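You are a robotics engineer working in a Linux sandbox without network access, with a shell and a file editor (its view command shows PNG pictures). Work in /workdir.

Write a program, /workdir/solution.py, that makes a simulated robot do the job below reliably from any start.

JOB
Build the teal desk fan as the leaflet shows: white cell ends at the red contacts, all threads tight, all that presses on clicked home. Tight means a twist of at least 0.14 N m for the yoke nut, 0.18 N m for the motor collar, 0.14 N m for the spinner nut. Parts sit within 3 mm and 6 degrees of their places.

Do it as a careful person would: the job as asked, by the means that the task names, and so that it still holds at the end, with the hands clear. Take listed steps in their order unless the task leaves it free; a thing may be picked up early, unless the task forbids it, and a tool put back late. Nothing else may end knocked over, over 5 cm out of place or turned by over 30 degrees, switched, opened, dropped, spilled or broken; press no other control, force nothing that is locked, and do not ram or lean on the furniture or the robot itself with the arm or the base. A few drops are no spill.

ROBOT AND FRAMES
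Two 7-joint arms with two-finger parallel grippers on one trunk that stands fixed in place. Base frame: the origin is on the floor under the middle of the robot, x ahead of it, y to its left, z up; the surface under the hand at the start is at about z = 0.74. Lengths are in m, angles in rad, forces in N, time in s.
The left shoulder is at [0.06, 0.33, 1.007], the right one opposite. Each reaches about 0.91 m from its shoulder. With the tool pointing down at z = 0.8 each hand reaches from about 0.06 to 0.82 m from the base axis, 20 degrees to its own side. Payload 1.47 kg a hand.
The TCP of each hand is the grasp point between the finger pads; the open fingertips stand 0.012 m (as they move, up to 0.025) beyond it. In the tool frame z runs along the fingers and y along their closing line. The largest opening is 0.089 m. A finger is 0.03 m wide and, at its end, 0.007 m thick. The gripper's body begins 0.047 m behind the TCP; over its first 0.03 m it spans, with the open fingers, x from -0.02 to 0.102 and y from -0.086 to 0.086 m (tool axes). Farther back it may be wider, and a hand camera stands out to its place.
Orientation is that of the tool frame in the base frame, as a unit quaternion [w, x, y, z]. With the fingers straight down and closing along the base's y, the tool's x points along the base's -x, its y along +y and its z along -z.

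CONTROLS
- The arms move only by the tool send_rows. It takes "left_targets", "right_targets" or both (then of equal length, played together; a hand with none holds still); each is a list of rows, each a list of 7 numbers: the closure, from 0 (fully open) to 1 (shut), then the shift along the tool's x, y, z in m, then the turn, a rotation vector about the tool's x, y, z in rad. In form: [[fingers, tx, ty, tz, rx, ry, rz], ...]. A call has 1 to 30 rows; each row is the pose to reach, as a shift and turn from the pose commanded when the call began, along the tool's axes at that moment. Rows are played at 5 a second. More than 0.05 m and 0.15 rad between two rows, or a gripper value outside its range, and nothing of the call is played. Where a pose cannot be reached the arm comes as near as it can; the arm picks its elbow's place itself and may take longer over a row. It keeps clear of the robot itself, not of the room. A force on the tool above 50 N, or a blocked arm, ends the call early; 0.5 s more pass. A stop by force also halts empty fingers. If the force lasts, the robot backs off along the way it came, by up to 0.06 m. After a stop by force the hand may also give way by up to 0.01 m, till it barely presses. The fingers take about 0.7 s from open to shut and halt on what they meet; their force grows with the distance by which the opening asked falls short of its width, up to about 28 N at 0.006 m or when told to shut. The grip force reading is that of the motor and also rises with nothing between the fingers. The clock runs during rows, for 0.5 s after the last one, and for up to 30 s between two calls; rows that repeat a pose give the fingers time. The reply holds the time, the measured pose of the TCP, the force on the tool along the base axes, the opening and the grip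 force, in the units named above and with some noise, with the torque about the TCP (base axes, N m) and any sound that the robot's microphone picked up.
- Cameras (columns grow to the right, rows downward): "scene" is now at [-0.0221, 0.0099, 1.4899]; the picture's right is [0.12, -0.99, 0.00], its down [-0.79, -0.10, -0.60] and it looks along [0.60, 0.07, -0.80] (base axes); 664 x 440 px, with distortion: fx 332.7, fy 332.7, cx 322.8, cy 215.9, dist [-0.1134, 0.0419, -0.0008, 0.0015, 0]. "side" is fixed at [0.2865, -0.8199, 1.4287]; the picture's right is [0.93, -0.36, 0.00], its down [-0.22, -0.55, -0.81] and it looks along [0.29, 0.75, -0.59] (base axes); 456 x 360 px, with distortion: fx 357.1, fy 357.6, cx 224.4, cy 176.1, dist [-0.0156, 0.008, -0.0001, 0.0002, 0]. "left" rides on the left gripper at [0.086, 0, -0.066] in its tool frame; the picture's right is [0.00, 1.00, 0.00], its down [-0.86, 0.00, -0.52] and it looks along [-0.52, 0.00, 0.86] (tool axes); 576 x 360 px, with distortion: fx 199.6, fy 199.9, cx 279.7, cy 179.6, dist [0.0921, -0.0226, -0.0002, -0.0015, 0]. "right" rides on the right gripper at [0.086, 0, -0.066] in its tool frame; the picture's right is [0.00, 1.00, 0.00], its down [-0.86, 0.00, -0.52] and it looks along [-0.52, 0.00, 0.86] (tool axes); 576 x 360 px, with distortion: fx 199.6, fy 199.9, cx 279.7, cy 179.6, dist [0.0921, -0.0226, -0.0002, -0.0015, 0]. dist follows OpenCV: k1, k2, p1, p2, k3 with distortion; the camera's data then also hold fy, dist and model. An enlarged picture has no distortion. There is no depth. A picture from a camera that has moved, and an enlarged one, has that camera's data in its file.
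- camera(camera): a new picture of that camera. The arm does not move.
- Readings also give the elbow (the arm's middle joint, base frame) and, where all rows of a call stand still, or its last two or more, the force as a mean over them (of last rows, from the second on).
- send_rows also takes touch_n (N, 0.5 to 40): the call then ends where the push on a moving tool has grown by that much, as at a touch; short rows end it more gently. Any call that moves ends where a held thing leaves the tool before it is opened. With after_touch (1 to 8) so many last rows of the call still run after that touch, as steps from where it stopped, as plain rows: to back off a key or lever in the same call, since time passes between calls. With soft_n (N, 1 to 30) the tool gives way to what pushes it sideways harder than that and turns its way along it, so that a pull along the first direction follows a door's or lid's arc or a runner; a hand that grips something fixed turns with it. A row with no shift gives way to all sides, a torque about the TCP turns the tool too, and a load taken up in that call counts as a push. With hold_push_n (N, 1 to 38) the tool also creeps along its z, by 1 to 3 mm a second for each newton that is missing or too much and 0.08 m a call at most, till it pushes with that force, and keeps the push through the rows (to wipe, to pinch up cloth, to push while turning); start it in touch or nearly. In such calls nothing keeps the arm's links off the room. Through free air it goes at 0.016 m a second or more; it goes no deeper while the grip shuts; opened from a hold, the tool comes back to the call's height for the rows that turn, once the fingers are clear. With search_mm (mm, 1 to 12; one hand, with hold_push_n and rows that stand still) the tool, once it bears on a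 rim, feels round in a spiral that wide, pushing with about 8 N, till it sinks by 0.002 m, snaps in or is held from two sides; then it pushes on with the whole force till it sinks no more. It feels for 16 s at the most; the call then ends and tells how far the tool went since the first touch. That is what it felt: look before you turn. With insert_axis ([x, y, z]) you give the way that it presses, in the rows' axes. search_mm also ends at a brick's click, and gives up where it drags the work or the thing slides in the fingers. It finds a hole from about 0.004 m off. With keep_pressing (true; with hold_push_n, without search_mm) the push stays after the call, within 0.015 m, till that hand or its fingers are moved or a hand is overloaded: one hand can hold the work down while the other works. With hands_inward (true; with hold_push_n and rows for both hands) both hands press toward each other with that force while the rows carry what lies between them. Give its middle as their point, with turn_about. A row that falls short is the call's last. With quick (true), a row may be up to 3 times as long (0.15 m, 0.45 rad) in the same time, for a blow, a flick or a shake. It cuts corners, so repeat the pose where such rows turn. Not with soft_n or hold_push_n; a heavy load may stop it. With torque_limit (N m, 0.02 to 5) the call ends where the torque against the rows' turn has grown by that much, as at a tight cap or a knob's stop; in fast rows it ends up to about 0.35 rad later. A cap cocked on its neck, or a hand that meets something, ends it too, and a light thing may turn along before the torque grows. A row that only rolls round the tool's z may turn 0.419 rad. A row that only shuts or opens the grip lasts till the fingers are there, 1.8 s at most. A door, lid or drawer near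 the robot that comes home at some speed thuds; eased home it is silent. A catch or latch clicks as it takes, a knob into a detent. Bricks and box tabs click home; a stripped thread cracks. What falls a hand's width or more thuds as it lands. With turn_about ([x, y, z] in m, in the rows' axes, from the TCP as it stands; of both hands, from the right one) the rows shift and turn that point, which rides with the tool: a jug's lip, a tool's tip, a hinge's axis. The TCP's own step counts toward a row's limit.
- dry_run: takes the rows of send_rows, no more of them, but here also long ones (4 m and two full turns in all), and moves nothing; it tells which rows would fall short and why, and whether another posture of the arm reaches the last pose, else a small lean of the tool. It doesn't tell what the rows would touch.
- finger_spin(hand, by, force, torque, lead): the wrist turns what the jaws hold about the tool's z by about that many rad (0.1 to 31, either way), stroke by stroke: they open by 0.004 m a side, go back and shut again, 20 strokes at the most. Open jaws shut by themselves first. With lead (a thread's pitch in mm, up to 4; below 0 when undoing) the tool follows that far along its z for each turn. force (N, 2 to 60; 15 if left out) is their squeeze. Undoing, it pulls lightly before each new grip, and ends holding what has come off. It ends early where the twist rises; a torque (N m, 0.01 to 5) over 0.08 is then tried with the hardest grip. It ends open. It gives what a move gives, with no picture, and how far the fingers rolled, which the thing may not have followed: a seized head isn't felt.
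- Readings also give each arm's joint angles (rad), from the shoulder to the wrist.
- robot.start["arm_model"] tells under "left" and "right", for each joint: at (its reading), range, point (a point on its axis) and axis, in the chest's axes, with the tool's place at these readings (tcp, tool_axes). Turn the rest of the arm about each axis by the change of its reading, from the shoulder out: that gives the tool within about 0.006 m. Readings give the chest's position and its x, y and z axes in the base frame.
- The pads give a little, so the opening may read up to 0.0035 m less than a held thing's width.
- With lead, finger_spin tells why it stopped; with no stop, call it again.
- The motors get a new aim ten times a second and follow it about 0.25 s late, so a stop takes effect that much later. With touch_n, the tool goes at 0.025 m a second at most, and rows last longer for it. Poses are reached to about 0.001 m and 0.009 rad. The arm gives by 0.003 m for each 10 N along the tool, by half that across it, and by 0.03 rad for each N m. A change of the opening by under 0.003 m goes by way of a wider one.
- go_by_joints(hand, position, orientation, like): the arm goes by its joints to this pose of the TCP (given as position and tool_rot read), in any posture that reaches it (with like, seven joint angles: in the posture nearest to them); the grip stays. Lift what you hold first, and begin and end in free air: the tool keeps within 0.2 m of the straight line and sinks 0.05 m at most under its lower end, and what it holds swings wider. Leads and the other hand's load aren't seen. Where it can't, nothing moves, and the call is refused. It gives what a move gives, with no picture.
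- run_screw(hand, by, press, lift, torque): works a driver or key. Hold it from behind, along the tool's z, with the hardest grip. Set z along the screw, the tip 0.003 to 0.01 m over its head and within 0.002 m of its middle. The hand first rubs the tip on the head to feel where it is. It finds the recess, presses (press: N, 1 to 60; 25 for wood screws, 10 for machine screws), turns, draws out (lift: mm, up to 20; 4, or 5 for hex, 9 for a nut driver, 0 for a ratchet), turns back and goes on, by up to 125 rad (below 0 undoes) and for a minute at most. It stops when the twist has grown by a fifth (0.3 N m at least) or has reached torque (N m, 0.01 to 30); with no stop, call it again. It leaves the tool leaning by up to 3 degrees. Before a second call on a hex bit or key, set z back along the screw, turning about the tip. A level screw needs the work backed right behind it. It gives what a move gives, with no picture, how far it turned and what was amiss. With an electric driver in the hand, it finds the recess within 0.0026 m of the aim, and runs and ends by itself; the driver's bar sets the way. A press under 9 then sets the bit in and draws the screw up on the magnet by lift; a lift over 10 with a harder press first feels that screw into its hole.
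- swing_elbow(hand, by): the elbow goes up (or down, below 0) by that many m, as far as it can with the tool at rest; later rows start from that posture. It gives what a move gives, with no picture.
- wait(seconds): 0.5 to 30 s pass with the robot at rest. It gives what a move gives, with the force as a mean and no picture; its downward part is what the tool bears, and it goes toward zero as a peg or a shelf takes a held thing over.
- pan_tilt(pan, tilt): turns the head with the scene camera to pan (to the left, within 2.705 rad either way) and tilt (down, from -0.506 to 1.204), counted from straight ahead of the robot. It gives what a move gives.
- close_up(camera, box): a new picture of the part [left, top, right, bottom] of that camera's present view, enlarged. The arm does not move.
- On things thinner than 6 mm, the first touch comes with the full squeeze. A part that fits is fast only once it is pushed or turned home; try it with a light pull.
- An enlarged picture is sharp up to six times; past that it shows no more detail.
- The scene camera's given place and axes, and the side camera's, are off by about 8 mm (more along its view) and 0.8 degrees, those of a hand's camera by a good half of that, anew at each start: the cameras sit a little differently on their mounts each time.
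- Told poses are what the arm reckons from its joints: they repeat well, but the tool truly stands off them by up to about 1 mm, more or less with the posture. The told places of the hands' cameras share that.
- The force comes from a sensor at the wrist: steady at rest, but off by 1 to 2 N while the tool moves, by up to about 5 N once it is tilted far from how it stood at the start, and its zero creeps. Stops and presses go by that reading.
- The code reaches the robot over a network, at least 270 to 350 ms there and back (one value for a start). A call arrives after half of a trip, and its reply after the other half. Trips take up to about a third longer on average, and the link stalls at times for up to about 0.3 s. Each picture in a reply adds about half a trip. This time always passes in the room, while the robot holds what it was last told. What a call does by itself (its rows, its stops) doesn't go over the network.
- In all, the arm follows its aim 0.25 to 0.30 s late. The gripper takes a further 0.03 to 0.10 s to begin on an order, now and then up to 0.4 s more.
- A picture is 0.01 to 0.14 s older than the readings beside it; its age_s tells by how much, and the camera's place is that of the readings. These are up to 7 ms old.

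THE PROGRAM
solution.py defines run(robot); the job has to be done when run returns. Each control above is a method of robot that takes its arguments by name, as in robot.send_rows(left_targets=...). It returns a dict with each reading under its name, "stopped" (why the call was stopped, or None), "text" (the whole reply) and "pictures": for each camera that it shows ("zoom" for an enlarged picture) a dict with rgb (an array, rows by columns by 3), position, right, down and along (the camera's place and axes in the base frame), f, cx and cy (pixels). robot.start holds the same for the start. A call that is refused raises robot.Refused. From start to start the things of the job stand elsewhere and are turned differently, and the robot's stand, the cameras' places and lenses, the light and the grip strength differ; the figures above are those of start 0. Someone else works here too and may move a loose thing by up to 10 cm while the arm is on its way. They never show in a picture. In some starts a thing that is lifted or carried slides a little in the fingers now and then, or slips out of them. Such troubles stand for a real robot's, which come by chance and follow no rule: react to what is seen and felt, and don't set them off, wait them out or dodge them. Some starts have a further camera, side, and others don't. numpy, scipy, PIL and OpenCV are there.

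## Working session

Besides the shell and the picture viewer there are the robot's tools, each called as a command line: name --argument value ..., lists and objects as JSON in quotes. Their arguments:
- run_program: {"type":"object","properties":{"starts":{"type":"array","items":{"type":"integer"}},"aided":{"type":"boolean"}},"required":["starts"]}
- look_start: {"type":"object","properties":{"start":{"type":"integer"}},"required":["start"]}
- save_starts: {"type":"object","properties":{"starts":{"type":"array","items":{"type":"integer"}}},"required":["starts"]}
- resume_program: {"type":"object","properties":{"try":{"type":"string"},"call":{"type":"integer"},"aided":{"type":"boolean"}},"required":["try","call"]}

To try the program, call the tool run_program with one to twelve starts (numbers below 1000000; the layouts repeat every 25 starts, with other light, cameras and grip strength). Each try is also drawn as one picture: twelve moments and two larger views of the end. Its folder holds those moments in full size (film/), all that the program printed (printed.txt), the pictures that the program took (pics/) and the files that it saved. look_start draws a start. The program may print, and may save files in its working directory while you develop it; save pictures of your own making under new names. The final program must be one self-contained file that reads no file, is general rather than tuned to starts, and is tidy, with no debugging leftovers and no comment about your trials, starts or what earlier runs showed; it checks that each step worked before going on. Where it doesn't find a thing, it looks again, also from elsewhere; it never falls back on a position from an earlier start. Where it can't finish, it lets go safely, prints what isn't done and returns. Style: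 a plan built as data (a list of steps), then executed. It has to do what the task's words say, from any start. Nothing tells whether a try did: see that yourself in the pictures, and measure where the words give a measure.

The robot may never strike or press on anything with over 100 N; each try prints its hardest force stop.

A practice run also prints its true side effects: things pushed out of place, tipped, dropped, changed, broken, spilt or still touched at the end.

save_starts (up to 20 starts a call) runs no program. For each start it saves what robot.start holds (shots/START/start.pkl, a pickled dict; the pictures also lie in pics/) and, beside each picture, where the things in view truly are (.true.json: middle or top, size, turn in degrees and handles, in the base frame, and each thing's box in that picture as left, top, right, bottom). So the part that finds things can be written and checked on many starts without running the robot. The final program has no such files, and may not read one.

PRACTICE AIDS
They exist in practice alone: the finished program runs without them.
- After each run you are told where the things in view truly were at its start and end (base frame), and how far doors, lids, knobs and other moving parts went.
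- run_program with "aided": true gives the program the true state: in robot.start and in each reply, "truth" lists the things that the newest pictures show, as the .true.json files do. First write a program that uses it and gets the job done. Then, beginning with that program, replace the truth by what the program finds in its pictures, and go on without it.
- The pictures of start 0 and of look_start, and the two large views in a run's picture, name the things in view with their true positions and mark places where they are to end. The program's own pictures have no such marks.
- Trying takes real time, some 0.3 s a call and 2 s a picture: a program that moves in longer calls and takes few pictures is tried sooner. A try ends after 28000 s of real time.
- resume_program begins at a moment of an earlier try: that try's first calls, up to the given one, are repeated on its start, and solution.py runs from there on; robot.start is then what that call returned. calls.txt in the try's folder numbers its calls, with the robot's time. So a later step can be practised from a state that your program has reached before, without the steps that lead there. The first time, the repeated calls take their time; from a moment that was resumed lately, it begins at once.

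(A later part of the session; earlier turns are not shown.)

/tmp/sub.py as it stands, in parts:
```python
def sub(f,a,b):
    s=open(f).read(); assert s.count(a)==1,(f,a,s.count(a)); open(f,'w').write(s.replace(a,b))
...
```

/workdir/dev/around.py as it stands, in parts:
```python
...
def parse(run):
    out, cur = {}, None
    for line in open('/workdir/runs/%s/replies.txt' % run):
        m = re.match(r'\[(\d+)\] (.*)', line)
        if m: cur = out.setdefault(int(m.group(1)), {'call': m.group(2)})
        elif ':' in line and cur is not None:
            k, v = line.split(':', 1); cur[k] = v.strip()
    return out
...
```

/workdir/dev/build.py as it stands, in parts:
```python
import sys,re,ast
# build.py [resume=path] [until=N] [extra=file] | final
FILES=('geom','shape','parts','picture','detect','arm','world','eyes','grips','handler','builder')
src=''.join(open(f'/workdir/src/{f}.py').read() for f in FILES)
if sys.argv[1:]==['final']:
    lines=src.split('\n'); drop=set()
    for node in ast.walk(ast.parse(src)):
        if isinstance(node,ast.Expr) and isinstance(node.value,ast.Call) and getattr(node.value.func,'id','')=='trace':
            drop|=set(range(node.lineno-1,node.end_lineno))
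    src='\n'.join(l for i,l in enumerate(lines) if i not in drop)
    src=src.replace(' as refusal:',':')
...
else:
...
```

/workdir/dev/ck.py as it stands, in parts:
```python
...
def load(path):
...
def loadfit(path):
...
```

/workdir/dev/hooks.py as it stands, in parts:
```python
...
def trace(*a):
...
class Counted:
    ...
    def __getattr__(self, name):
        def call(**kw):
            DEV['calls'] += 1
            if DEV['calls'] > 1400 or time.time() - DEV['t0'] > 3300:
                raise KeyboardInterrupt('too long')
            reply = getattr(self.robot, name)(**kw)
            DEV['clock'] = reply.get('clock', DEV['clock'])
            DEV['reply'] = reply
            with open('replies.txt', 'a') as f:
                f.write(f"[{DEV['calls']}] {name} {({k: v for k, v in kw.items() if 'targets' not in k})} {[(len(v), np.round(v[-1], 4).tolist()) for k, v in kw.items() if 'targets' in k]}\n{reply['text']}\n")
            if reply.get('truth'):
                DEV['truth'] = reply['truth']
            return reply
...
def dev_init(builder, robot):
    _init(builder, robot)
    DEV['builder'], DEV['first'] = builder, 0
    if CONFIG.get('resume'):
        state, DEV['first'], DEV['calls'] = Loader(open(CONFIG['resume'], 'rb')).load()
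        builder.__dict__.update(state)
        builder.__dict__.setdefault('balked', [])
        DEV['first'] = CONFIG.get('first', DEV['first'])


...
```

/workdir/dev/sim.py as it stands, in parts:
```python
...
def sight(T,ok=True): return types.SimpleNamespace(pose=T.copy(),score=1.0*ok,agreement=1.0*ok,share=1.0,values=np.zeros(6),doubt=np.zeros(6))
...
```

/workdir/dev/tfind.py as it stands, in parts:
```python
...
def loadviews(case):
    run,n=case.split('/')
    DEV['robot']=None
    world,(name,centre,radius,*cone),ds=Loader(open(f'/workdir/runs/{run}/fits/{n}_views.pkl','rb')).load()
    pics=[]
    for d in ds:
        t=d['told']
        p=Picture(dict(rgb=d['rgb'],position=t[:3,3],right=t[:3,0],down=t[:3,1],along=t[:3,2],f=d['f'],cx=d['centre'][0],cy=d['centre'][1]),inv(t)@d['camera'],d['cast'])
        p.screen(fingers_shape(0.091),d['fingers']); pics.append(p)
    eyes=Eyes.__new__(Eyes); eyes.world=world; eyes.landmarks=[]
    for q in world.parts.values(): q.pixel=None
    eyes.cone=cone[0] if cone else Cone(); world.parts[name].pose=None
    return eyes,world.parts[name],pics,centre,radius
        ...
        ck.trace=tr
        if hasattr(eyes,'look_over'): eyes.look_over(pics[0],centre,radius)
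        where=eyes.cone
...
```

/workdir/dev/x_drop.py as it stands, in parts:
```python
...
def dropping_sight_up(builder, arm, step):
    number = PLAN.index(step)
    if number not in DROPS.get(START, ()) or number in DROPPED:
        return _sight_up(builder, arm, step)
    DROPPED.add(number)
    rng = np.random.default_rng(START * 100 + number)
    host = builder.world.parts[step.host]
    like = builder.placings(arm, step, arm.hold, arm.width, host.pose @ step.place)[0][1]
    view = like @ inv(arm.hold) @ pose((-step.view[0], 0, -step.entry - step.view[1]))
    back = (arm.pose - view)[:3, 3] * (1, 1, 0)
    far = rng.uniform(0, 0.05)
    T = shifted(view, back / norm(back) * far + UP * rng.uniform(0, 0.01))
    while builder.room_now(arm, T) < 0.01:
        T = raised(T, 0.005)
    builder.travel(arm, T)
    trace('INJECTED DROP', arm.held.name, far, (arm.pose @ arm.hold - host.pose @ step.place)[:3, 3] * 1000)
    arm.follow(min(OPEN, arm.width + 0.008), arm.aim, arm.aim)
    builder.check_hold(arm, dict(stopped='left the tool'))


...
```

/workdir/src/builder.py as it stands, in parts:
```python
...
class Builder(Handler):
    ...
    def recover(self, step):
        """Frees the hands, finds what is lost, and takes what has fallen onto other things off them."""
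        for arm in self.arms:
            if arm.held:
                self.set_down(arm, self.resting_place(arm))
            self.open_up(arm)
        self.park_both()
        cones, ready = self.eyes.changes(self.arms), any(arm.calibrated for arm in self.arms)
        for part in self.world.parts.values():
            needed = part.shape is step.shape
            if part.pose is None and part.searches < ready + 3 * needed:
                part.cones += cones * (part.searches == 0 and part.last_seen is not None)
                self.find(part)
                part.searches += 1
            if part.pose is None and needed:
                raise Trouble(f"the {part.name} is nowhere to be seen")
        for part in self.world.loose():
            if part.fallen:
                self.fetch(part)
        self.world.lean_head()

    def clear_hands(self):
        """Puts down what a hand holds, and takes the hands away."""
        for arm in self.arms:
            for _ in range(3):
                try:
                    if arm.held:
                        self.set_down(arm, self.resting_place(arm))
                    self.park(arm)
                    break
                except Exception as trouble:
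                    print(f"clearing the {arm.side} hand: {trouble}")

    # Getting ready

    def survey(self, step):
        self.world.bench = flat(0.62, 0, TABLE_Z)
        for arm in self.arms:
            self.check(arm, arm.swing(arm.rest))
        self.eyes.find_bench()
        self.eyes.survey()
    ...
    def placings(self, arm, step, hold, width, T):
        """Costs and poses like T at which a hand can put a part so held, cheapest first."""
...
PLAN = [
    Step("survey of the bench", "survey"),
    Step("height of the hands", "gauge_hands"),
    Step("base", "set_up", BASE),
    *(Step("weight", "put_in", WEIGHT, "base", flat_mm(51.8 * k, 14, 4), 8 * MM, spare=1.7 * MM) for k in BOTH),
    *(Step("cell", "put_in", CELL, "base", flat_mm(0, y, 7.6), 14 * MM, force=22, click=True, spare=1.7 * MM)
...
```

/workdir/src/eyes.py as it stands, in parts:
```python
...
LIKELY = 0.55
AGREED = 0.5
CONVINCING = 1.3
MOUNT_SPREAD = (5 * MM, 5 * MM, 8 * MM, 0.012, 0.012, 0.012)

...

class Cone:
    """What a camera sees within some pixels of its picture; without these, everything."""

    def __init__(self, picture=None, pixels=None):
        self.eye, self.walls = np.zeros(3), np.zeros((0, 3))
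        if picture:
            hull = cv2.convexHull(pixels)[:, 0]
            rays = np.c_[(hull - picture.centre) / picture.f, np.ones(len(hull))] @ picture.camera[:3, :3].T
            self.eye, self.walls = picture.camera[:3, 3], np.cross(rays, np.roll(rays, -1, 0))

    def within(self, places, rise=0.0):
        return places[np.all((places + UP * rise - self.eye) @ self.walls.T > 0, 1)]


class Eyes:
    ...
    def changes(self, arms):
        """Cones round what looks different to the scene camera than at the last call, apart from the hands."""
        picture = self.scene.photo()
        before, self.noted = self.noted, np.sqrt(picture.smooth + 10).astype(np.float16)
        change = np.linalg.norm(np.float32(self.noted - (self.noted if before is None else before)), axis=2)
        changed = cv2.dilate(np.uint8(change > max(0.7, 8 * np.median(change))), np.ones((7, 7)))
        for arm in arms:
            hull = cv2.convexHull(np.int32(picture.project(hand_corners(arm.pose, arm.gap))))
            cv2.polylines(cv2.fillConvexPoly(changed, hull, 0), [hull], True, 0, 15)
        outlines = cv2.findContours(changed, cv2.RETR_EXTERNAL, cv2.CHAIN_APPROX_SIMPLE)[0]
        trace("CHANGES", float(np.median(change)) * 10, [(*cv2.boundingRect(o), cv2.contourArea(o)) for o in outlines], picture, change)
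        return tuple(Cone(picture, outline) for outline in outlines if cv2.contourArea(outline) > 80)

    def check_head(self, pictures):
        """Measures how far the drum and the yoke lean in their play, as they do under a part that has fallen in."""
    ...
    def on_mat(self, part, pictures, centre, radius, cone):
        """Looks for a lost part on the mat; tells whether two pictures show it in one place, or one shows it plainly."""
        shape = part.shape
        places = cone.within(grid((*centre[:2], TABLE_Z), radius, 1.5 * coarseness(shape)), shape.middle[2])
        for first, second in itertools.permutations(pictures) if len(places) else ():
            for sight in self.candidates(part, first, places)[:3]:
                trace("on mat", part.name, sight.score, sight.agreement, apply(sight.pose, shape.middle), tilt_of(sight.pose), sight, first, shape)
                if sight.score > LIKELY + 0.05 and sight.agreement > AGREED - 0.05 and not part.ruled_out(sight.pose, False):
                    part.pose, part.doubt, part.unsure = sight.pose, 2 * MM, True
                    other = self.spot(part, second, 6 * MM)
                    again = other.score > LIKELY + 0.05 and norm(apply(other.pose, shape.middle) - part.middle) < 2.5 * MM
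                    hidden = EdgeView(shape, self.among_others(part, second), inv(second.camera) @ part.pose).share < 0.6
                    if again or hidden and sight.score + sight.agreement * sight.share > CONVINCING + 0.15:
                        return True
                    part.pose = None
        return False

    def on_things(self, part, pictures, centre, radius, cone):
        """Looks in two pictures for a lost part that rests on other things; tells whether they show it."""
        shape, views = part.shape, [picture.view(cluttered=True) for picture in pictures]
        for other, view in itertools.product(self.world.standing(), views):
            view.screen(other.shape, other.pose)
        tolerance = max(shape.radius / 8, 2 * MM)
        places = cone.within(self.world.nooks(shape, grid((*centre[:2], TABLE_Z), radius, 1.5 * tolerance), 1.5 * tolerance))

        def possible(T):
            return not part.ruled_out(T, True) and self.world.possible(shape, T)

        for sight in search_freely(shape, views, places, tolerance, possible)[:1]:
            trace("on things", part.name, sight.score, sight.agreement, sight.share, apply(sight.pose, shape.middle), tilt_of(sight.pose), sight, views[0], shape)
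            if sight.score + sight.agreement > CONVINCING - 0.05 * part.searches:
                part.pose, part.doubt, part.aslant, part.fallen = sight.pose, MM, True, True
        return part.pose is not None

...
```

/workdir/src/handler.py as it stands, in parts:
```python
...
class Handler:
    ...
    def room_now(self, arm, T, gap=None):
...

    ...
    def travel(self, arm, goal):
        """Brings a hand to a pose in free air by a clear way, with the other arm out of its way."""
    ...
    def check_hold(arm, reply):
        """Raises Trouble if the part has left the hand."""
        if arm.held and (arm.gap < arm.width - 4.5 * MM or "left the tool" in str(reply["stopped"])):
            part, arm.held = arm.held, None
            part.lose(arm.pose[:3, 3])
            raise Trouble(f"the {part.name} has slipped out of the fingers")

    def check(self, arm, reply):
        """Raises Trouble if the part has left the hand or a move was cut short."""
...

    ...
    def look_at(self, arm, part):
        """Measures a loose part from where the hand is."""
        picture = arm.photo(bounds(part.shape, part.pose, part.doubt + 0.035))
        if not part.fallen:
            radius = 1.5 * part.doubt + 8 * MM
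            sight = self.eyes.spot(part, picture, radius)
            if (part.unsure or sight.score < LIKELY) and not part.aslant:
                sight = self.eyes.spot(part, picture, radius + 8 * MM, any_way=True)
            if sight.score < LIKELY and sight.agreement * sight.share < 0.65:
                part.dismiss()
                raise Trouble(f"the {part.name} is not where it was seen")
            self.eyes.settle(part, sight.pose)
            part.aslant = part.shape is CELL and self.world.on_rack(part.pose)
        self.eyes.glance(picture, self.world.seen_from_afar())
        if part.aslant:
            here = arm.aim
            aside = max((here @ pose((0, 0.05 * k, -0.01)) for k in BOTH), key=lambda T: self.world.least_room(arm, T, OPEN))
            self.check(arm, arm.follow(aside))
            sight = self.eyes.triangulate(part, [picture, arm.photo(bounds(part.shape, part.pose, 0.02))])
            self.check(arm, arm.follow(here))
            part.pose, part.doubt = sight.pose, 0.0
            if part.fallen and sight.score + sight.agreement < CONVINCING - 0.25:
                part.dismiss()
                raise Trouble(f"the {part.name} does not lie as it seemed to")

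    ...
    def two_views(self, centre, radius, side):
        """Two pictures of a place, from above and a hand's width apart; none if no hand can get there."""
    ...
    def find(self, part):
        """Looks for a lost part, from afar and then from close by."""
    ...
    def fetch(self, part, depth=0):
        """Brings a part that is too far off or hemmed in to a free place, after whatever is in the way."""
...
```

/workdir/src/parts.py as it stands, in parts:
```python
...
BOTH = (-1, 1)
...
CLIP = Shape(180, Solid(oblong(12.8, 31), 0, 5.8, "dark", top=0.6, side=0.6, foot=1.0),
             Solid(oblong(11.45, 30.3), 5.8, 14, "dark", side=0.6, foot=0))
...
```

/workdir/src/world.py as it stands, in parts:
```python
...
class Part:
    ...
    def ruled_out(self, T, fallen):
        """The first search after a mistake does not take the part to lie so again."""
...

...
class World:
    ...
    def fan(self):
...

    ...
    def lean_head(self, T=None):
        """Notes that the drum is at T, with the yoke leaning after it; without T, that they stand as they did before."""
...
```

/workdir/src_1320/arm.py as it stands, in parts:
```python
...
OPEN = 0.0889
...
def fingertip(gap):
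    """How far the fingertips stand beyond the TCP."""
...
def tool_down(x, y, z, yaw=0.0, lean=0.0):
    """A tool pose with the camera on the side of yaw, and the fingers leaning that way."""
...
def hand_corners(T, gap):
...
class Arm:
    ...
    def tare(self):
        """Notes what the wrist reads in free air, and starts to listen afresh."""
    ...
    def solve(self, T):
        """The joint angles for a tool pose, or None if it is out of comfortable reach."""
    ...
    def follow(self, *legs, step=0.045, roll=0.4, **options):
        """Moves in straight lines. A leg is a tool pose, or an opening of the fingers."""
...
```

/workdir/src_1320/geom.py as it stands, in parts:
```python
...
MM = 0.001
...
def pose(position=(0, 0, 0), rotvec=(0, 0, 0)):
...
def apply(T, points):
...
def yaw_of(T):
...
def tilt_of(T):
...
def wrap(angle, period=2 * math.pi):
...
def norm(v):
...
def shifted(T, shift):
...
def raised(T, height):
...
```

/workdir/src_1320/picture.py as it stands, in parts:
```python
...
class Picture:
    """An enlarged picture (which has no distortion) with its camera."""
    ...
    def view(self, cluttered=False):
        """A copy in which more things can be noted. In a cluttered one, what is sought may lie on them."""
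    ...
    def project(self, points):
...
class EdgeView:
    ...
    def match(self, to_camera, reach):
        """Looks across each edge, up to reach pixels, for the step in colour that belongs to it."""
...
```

```bash
cd /workdir; grep -h "leaflet" runs/039_start145/log.txt | head -3 | cut -c1-150; python - <<'E'
import re,glob
for f in sorted(glob.glob('runs/03[0-9]_*/log.txt')):
    L=open(f).read().split('\n')
    for i,l in enumerate(L[:-2]):
        m=re.match(r'\[(\d+) .*on mat (\w+) ([\d.]+) ([\d.]+) (\[.*\])',l)
        n=re.match(r'\[(\d+) .*spot (\w+) ([\d.]+)',L[i+1])
        if m and n and float(n[3])>0.6 and not L[i+2].startswith('['+m[1]+' '):
            nxt=next((x for x in L[i+2:i+14] if 'TROUBLE' in x or 'shut '+m[2] in x),'')
            print(f[5:17],m[2],m[3],m[4],n[3],m[5],nxt[nxt.find(']')+2:][:40])
E
```

```text
[716 1358s] leaflet  0.41 [ -3.75   3.35   0.     0.     0.   -22.92] #268
[767 1487s] leaflet  0.39 [ -4.48   2.71   0.     0.     0.   -23.77] #317
[896 1705s] leaflet  0.39 [ -4.66   2.84   0.     0.     0.   -25.9 ] #370
033_start100 weight1 0.99 0.91 0.97 [ 0.65 -0.3   0.75] 
033_start103 cell1 0.95 0.88 0.93 [ 0.47 -0.27  0.75] shut cell1 18.30 18.40 [ 0.1 -0.2 -0.3] 
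033_start103 cell2 0.96 0.87 0.95 [ 0.59 -0.32  0.75] shut cell2 18.30 18.40 [ 0.2 -0.2 -0.1] 
033_start103 impeller 0.93 0.84 0.95 [0.36 0.42 0.75] shut impeller 26.00 26.00 [1.1 0.5 0.1] 
033_start104 knob2 0.96 0.86 0.98 [ 0.67 -0.22  0.75] shut knob2 20.00 20.00 [ 0.4 -0.4  0.2] 
033_start106 weight1 0.99 0.97 0.96 [ 0.71 -0.05  0.75] 
033_start106 weight1 0.70 0.68 0.66 [0.84 0.2  0.75] TROUBLE the weight1 is no longer under t
033_start108 weight2 1.00 0.98 0.97 [ 0.56 -0.55  0.75] 
033_start108 cell1 0.94 0.81 0.91 [ 0.54 -0.32  0.75] shut cell1 18.10 18.40 [0.7 0.5 3.8] Non
033_start111 weight2 0.95 0.76 0.96 [ 0.47 -0.15  0.75] shut weight2 64.00 64.00 [-0.1 -0.6  0.9
033_start111 nut 0.95 0.93 0.95 [0.62 0.07 0.75] shut nut 30.00 30.00 [ 0.2 -0.3  0.5] No
033_start111 impeller 0.95 0.92 0.92 [0.44 0.12 0.75] shut impeller 25.20 26.00 [ 0.1 -0.5  0.
034_start112 cap 0.97 0.89 0.94 [ 0.85 -0.4   0.75] 
034_start113 grille 0.71 0.88 0.78 [0.71 0.39 0.76] shut grille 41.50 42.20 [-0.2 -1.  -0.3]
034_start115 weight1 0.98 0.90 0.99 [ 0.55 -0.32  0.75] shut weight1 63.90 64.00 [ 0.2  0.1 -0.5
034_start115 motor 0.86 0.80 0.78 [ 0.64 -0.21  0.75] shut motor 22.00 22.00 [-0.3 -0.3 -0.6] 
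034_start117 grille 0.74 0.86 0.80 [0.72 0.36 0.76] TROUBLE the clip2 does not lie as it see
034_start117 clip2 0.87 0.66 0.90 [0.81 0.02 0.75] shut clip2 12.80 12.80 [-0.4  0.2  0. ] 
034_start118 cell1 0.90 0.81 0.89 [ 0.36 -0.16  0.75] shut cell1 18.00 18.40 [-0.5 -0.1  0.1] 
034_start119 motor 0.93 0.90 0.78 [ 0.55 -0.4   0.77] shut motor 22.10 22.00 [ 0.1 -0.2 -0.2] 
034_start120 weight2 0.93 0.86 0.89 [ 0.67 -0.16  0.75] shut weight2 11.90 12.00 [0.7 1.3 0.8] N
034_start122 nut 0.81 0.92 0.91 [ 0.76 -0.13  0.75] shut nut 29.50 30.00 [ 0.  -0.4 -0.3] No
036_start118 impeller 0.98 0.90 0.98 [0.57 0.25 0.75] shut impeller 25.90 26.00 [-0.3 -0.1  0.
036_start129 drum 0.84 0.90 0.83 [0.68 0.22 0.77] shut drum 38.10 38.00 [0.3 0.9 0.2] None
036_start130 grille 0.72 0.84 0.79 [0.61 0.35 0.76] shut grille 41.60 42.20 [0.1 0.  0.1] No
036_start132 knob1 0.98 0.87 0.99 [0.37 0.15 0.75] shut knob1 20.00 20.00 [ 0.4 -1.   0. ] 
036_start132 grille 0.76 0.89 0.85 [0.65 0.4  0.76] shut grille 41.90 42.20 [ 0.1 -0.5  0. ]
037_start134 knob1 0.97 0.90 0.98 [ 0.6  -0.22  0.75] shut knob1 20.00 20.00 [ 0.1  0.  -0.6] 
037_start137 cap 0.99 0.90 0.99 [ 0.85 -0.4   0.75] TROUBLE the weight1 has slipped out of t
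037_start137 weight1 0.99 0.90 0.94 [ 0.43 -0.29  0.75] 
037_start137 weight1 0.99 0.90 0.94 [ 0.43 -0.29  0.75] shut weight1 64.00 64.00 [0.5 0.2 0.3] N
037_start140 knob1 0.95 0.85 1.00 [0.48 0.3  0.75] shut knob1 19.50 20.00 [-0.4  0.2 -0.2] 
037_start141 weight1 0.98 0.90 0.97 [ 0.66 -0.48  0.75] shut weight1 63.90 64.00 [-0.5  0.2 -0.5
037_start142 weight1 0.96 0.82 0.99 [ 0.41 -0.03  0.75] shut weight1 64.00 64.00 [-0.1  0.   0.4
037_start142 weight1 0.98 0.86 0.97 [ 0.42 -0.03  0.75] 
037_start144 cell1 0.97 0.92 0.87 [ 0.31 -0.16  0.75] shut cell1 18.10 18.40 [-0.4  0.2 -0.2] 
039_start145 weight1 0.96 0.79 0.96 [ 0.46 -0.1   0.75] shut weight1 64.00 64.00 [-0.1  0.2 -0.1
039_start145 clip2 0.65 0.58 0.61 [0.85 0.12 0.75] TROUBLE the clip1 has slipped out of the
039_start146 drum 0.82 0.90 0.84 [0.71 0.24 0.77] shut drum 38.00 38.00 [0.1 0.1 0.9] None
039_start150 shell 0.83 0.87 0.90 [0.49 0.29 0.76] shut shell 7.50 8.00 [-0.5  1.2  0.1] No
039_start154 weight1 0.99 0.91 0.98 [ 0.58 -0.25  0.75] shut weight1 63.90 64.00 [-0.3  0.3 -0.3
```

```bash
cd /workdir/src; cat > /tmp/e1.py <<'E'
from sub import *
sub('eyes.py','''                if sight.score > LIKELY + 0.05 and sight.agreement > AGREED - 0.05 and not part.ruled_out(sight.pose, False):''',
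'''                if sight.score + sight.agreement > CONVINCING + 0.2 - 0.12 * part.searches and not part.ruled_out(sight.pose, False):''')
sub('eyes.py','''                    if again or hidden and sight.score + sight.agreement * sight.share > CONVINCING + 0.15:''','''                    if again or hidden and sight.share > 0.8:''')
E
PYTHONPATH=../dev python /tmp/e1.py; cd /workdir; sed -i "s/    eyes.cone=cone\[0\]/    world.upright={}; world.parts[name].mistaken=(); eyes.cone=cone[0]/; s/        if hasattr(eyes,'look_over'): eyes.look_over(pics\[0\],centre,radius)/        eyes.check_head(pics)/" dev/tfind.py; export OMP_NUM_THREADS=1; cd dev; (python tfind.py pos pos 039_start150/143 039_start145/353 > /tmp/o1 2>&1 &  timeout 420 python tfind.py neg 025_start54/060 025_start54/079 025_start54/089 025_start51/020 025_start60/055 025_start56/115 039_start145/263 039_start145/311 > /tmp/o2 2>&1; wait); cat /tmp/o1 /tmp/o2
```

```text
== 025_start53/024 base 0.12433061870357896
   on things base 0.81 0.8 1.0 [ 0.48 -0.04  0.77] 0.01
  -> True 27.3 s
== 025_start56/120 motor 0.12
   on things motor 0.85 0.79 0.96 [ 0.38 -0.02  0.86] 0.38
  -> True 26.9 s
== 025_start59/048 shell 0.12
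   on things shell 0.8 0.88 1.0 [0.34 0.1  0.78] 0.25
  -> True 11.2 s
== 025_start59/079 yoke 0.12823059604827813
   on things yoke 0.87 0.88 0.95 [0.44 0.07 0.83] 0.01
  -> True 80.9 s
== 025_start60/057 board 0.12
   on things board 0.88 0.71 1.0 [0.3  0.03 0.75] 2.12
  -> True 24.6 s
== 025_start60/069 board 0.12
   on things board 0.88 0.71 1.0 [0.3  0.03 0.75] 2.12
  -> True 23.2 s
== 025_start60/094 board 0.12
   on things board 0.86 0.7 1.0 [0.3  0.03 0.75] 2.12
  -> True 14.1 s
== 039_start150/143 motor 0.19016532909804046
   on things motor 0.87 0.8 0.96 [0.48 0.02 0.86] 0.25
  -> True 52.8 s
== 039_start145/353 clip1 0.08105554140620481
   on things clip1 0.77 0.77 0.83 [0.49 0.07 0.75] 0.06
  -> True 17.0 s
== 025_start54/060 knob2 0.042286679779338275
   on things knob2 0.76 0.4 1.0 [ 0.83 -0.38  0.76] 1.55
  -> False 3.3 s
== 025_start54/079 knob2 0.042286679779338275
   on things knob2 0.67 0.31 1.0 [ 0.59 -0.38  0.77] 1.79
  -> False 1.5 s
== 025_start54/089 knob2 0.042286679779338275
   on things knob2 0.64 0.38 1.0 [ 0.75 -0.39  0.76] 1.88
  -> False 3.9 s
== 025_start51/020 weight1 0.0640529734384532
   on things weight1 0.77 0.39 0.96 [ 0.7  -0.41  0.76] 0.61
  -> False 9.5 s
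== 025_start60/055 board 0.07363954628545077
   on things board 0.42 0.35 0.85 [ 0.81 -0.44  0.81] 0.84
  -> False 26.2 s
== 025_start56/115 motor 0.06030387763966849
   on things motor 0.5 0.38 1.0 [ 0.85 -0.15  0.76] 2.5
  -> False 17.2 s
== 039_start145/263 clip2 0.12
   on things clip2 0.67 0.5 0.92 [0.43 0.13 0.82] 0.34
  -> False 157.8 s
== 039_start145/311 clip2 0.06704029917634675
   on things clip2 0.74 0.58 0.96 [0.83 0.44 0.75] 0.18
  -> True 13.2 s
```

```bash
cd /workdir/src; cat > /tmp/e1.py <<'E'
from sub import *
sub('eyes.py','''CONVINCING = 1.3
''','')
sub('eyes.py','''                if sight.score + sight.agreement > CONVINCING + 0.2 - 0.12 * part.searches and not part.ruled_out(sight.pose, False):''',
'''                if convincing(sight, part.searches) and not part.ruled_out(sight.pose, False):''')
sub('eyes.py','''            if sight.score + sight.agreement > CONVINCING - 0.05 * part.searches:''','''            if convincing(sight, part.searches):''')
sub('eyes.py','''class Cone:''','''def convincing(sight, searches):
    """Whether a sighting of a lost part will do; less is asked of it after each search in vain."""
    return sight.score + sight.agreement > 1.48 - 0.1 * searches


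class Cone:''')
sub('handler.py','''            if part.fallen and sight.score + sight.agreement < CONVINCING - 0.25:''','''            if part.fallen and not convincing(sight, 4):''')
E
PYTHONPATH=../dev python /tmp/e1.py; cd ../dev; python tgrasp.py /tmp/w_039_start150_143.pkl /tmp/w_025_start56_120.pkl /tmp/w_039_start145_353.pkl
```

```text
/tmp/w_039_start150_143.pkl motor [0.48 0.02 0.86] 0.25
  awkward False 481 -> ('left', 37, 5.9, 21.9, 6.6) 3.4 s
  rest [0.53 0.17 0.74] 0.0 drop 0.0
/tmp/w_025_start56_120.pkl motor [ 0.38 -0.02  0.86] 0.38
  awkward False 552 -> ('right', 35, 5.9, 8.9, 13.0) 3.7 s
  rest [ 0.55 -0.22  0.74] 0.0 drop 0.0
/tmp/w_039_start145_353.pkl clip1 [0.49 0.07 0.75] 0.06
  awkward False 127 -> ('right', 57, 12.8, 28.8, 8.0) 1.1 s
  rest [ 0.45 -0.14  0.74] 0.0 drop 0.0
```

```bash
cd /workdir/src; cat > /tmp/e1.py <<'E'
from sub import *
sub('builder.py','''                self.fetch(part)
        self.world.lean_head()
''','''                self.fetch(part)
        for _ in range(3):
            if self.world.upright:
                self.level_head()
        self.world.lean_head()

    def level_head(self):
        """If the fan's head has not sunk back by itself, presses lightly on the drum's rim where that stands high."""
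        drum = self.world.parts["drum"]
        self.eyes.check_head(self.two_views(drum.middle, 0.07, 0.0))
        if self.world.upright:
            rims = [np.array([0, 64 * k, 51.8]) * MM for k in BOTH]
            rim = max(rims, key=lambda point: apply(drum.pose, point)[2])
            high, home = apply(drum.pose, rim), apply(self.world.upright[drum], rim)
            T = tool_down(*(high + home)[:2] / 2, home[2] + fingertip(0), wrap(yaw_of(drum.pose) + math.pi / 2, math.pi))
            arm, above = min(self.arms, key=lambda arm: norm(arm.shoulder - home)), raised(T, high[2] - home[2] + 0.03)
            self.travel(arm, above)
            arm.tare()
            arm.follow(0.0, T, touch_n=5, step=3 * MM)
            trace("LEVELLED", (arm.pose - T)[2, 3] * 1000, arm.force)
            self.check(arm, arm.follow(above, OPEN))
''')
E
PYTHONPATH=../dev python /tmp/e1.py; cd ../dev; cat > x_drop2.py <<'E'


# drop injection (development only): step -> offset of the part from its place in the base frame (mm), extra height
DROPS = {157: {16: (42, 8, 0)}, 158: {16: (-40, -12, 5)}, 159: {16: (10, 42, 10)}, 160: {16: (-25, 25, 25)},
         161: {14: (40, -10, 10), 17: (-30, 20, 0)}, 162: {15: (10, 45, 10), 18: (-30, -15, 0)}, 163: {22: (20, 25, 5), 21: (-30, 20, 0)},
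         164: {19: (25, 20, 5)}}
START = int(os.getcwd().split('start')[-1])
DROPPED = set()
_sight_up = Builder.sight_up


def dropping_sight_up(builder, arm, step):
    number = PLAN.index(step)
    if number not in DROPS.get(START, ()) or number in DROPPED:
        return _sight_up(builder, arm, step)
    DROPPED.add(number)
    host = builder.world.parts[step.host]
    like = builder.placings(arm, step, arm.hold, arm.width, host.pose @ step.place)[0][1]
    offset = np.array(DROPS[START][number], float) * MM
    if step.shape is CLIP and number == 15:
        offset[1] *= -np.sign(like[1, 3])
    T = shifted(like @ inv(arm.hold) @ pose((0, 0, -step.entry - step.view[1])), offset)
    while builder.room_now(arm, T) < 0.009:
        T = raised(T, 0.003)
    builder.travel(arm, T)
    trace('INJECTED DROP', arm.held.name, (arm.pose @ arm.hold - host.pose @ step.place)[:3, 3] * 1000)
    arm.follow(min(OPEN, arm.width + 0.008), arm.aim, arm.aim)
    builder.check_hold(arm, dict(stopped='left the tool'))


Builder.sight_up = dropping_sight_up
E
sed -i "s/DEV\['t0'\] > 3300/DEV['t0'] > 3500/" hooks.py; sed -i "s/        builder.__dict__.setdefault('balked', \[\])/        builder.__dict__.setdefault('balked', []); builder.world.__dict__.setdefault('upright', {})/" hooks.py; python build.py extra=x_drop2.py; python lint.py | tail; cat > /tmp/t3.py <<'E'
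import sys
sys.argv=['x']
sys.path.insert(0,'/workdir/dev')
from tfind import *
import ck
b=load('039_start150/ck_16.pkl'); w=b.world; w.upright={}
p,d=loadfit('039_start150/fits/177.pkl')
# the change mask
import types
pic=b.eyes.scene
im=cv2.imread('/workdir/runs/039_start145/fits/114_changes.jpg'); print(im.shape)
b=load('039_start145/ck_15.pkl'); cam=b.eyes.scene
P=Picture(dict(cam.lens,rgb=im[...,::-1]),cam.correction); P.camera=cam.place@cam.correction
for arm in b.arms:
    hull=cv2.convexHull(np.int32(P.project(hand_corners(arm.rest,OPEN)))); cv2.polylines(im,[hull],True,(0,255,255),1)
cv2.imwrite('/workdir/v/a.png',im)
eyes,part,pics,centre,radius=loadviews('039_start150/143'); eyes.check_head(pics); w=eyes.world; drum=w.parts['drum']
print([q.name for q in w.upright], [round(tilt_of(q.pose),2) for q in w.upright])
rims = [np.array([0, 64 * k, 51.8]) * MM for k in BOTH]
rim = max(rims, key=lambda point: apply(drum.pose, point)[2])
high, home = apply(drum.pose, rim), apply(w.upright[drum], rim)
T = tool_down(*(high + home)[:2] / 2, home[2] + fingertip(0), wrap(yaw_of(drum.pose) + math.pi / 2, math.pi))
print(high*1000,home*1000,T.round(2),[a.solve(T) for a in b.arms])
w.lean_head(); print([round(tilt_of(q.pose),2) for q in w.fan()])
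E
python /tmp/t3.py; grep -n "def follow" -A32 ../src/arm.py
```

```text
import json
local edges eye
func persistent_id
func persistent_load
long lines [(861, 135), (1349, 139), (1488, 136), (1517, 147), (1540, 162), (1627, 150), (1689, 134), (1814, 133), (2086, 133), (2146, 162), (2162, 131), (2669, 139), (2685, 138), (2824, 143), (2851, 131), (2853, 138), (2875, 209), (2951, 138)]
(441, 664, 3)
head 0.776 1.0 [  -1.06    6.66    2.97 -252.3     5.81   -6.07]
['drum', 'yoke', 'clip1', 'clip2'] [0.25, 0.14, 0.14, 0.14]
[376.75   7.48 909.21] [355.13   6.62 891.9 ] [[ 1.   -0.02  0.    0.37]
 [-0.02 -1.    0.    0.01]
 [ 0.    0.   -1.    0.92]
 [ 0.    0.    0.    1.  ]] [array([ 0.81, -0.02,  0.  ,  2.22, -0.  ,  0.94,  0.8 ]), array([0.83, 0.01, 0.  , 2.18, 0.  , 0.95, 0.85])]
[0.0, 0.0, 0.0, 0.0, 0.0, 0.0, 0.0, 0.0, 0.0, 0.0, 0.0, 0.0, 0.0, 0.0]
202:    def follow(self, *legs, step=0.045, roll=0.4, **options):
203-        """Moves in straight lines. A leg is a tool pose, or an opening of the fingers."""
204-        rows, last = [], np.zeros(6)
205-        for leg in legs:
206-            if np.isscalar(leg):
207-                self.closure = float(np.clip(1 - leg / OPEN, 0, 1))
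208-                rows.append([self.closure, *last])
209-                continue
210-            goal = twist(inv(self.aim) @ leg)
211-            turn = roll if norm((goal - last)[:5]) < 1e-6 else min(roll, 0.14)
212-            count = math.ceil(max(norm((goal - last)[:3]) / step, norm((goal - last)[3:]) / turn, 1) - 1e-6)
213-            rows += [[self.closure, *(last + (goal - last) * (k + 1) / count)] for k in range(count)]
214-            last = goal
215-        rows = np.array(rows, float)
216-        reply = self.note(self.robot.send_rows(**{self.side + "_targets": rows.tolist()}, **options))
217-        reached = twist(inv(self.aim) @ self.pose)
218-        if reply["stopped"]:
219-            way = np.linspace(np.vstack([np.zeros(6), rows[:-1, 1:]]), rows[:, 1:], 50).reshape(-1, 6)
220-            last = way[np.argmin(np.linalg.norm((way - reached) * (1, 1, 1, 0.05, 0.05, 0.05), axis=1))]
221-        self.aim = self.aim @ nudge(last)
222-        return reply
223-
224-    def swing(self, T, joints=None, halvings=4):
225-        """Goes to a tool pose by the joints. A way that the robot declines is halved, and at last gone in rows."""
226-        x, y, z, w = Rotation.from_matrix(T[:3, :3]).as_quat()
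227-        joints = self.solve(T) if joints is None else joints
228-        try:
229-            reply = self.note(self.robot.go_by_joints(
230-                hand=self.side, position=raised(T, -self.rise)[:3, 3].tolist(),
231-                orientation=[float(v) for v in (w, x, y, z)], like=joints.tolist()))
232-        except self.robot.Refused as refusal:
233-            trace("REFUSED", self.joints, joints, refusal)
234-            if not halvings or np.abs(joints - self.joints).max() < 0.3:
```

View /workdir/v/a.png

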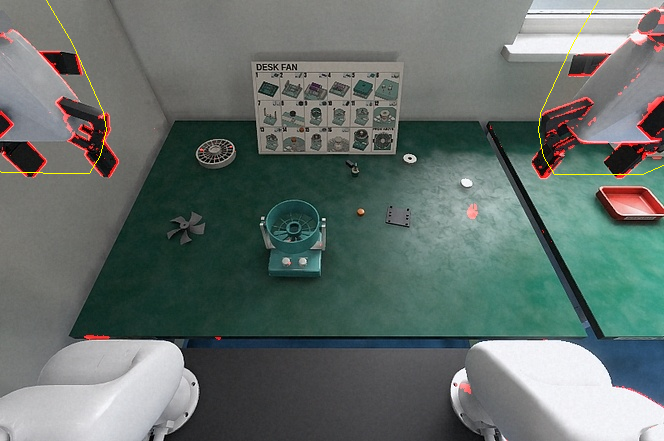

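```bash
cd /workdir/src; sed -i 's/\[hull\], True, 0, 15)/[hull], True, 0, 25)/' eyes.py; cd ../dev; python build.py extra=x_drop2.py; python -c "import ast;ast.parse(open('/workdir/solution.py').read())"; rm -rf ../src_1320; cp -r ../src ../src_1335
```

```text
(no output)
```

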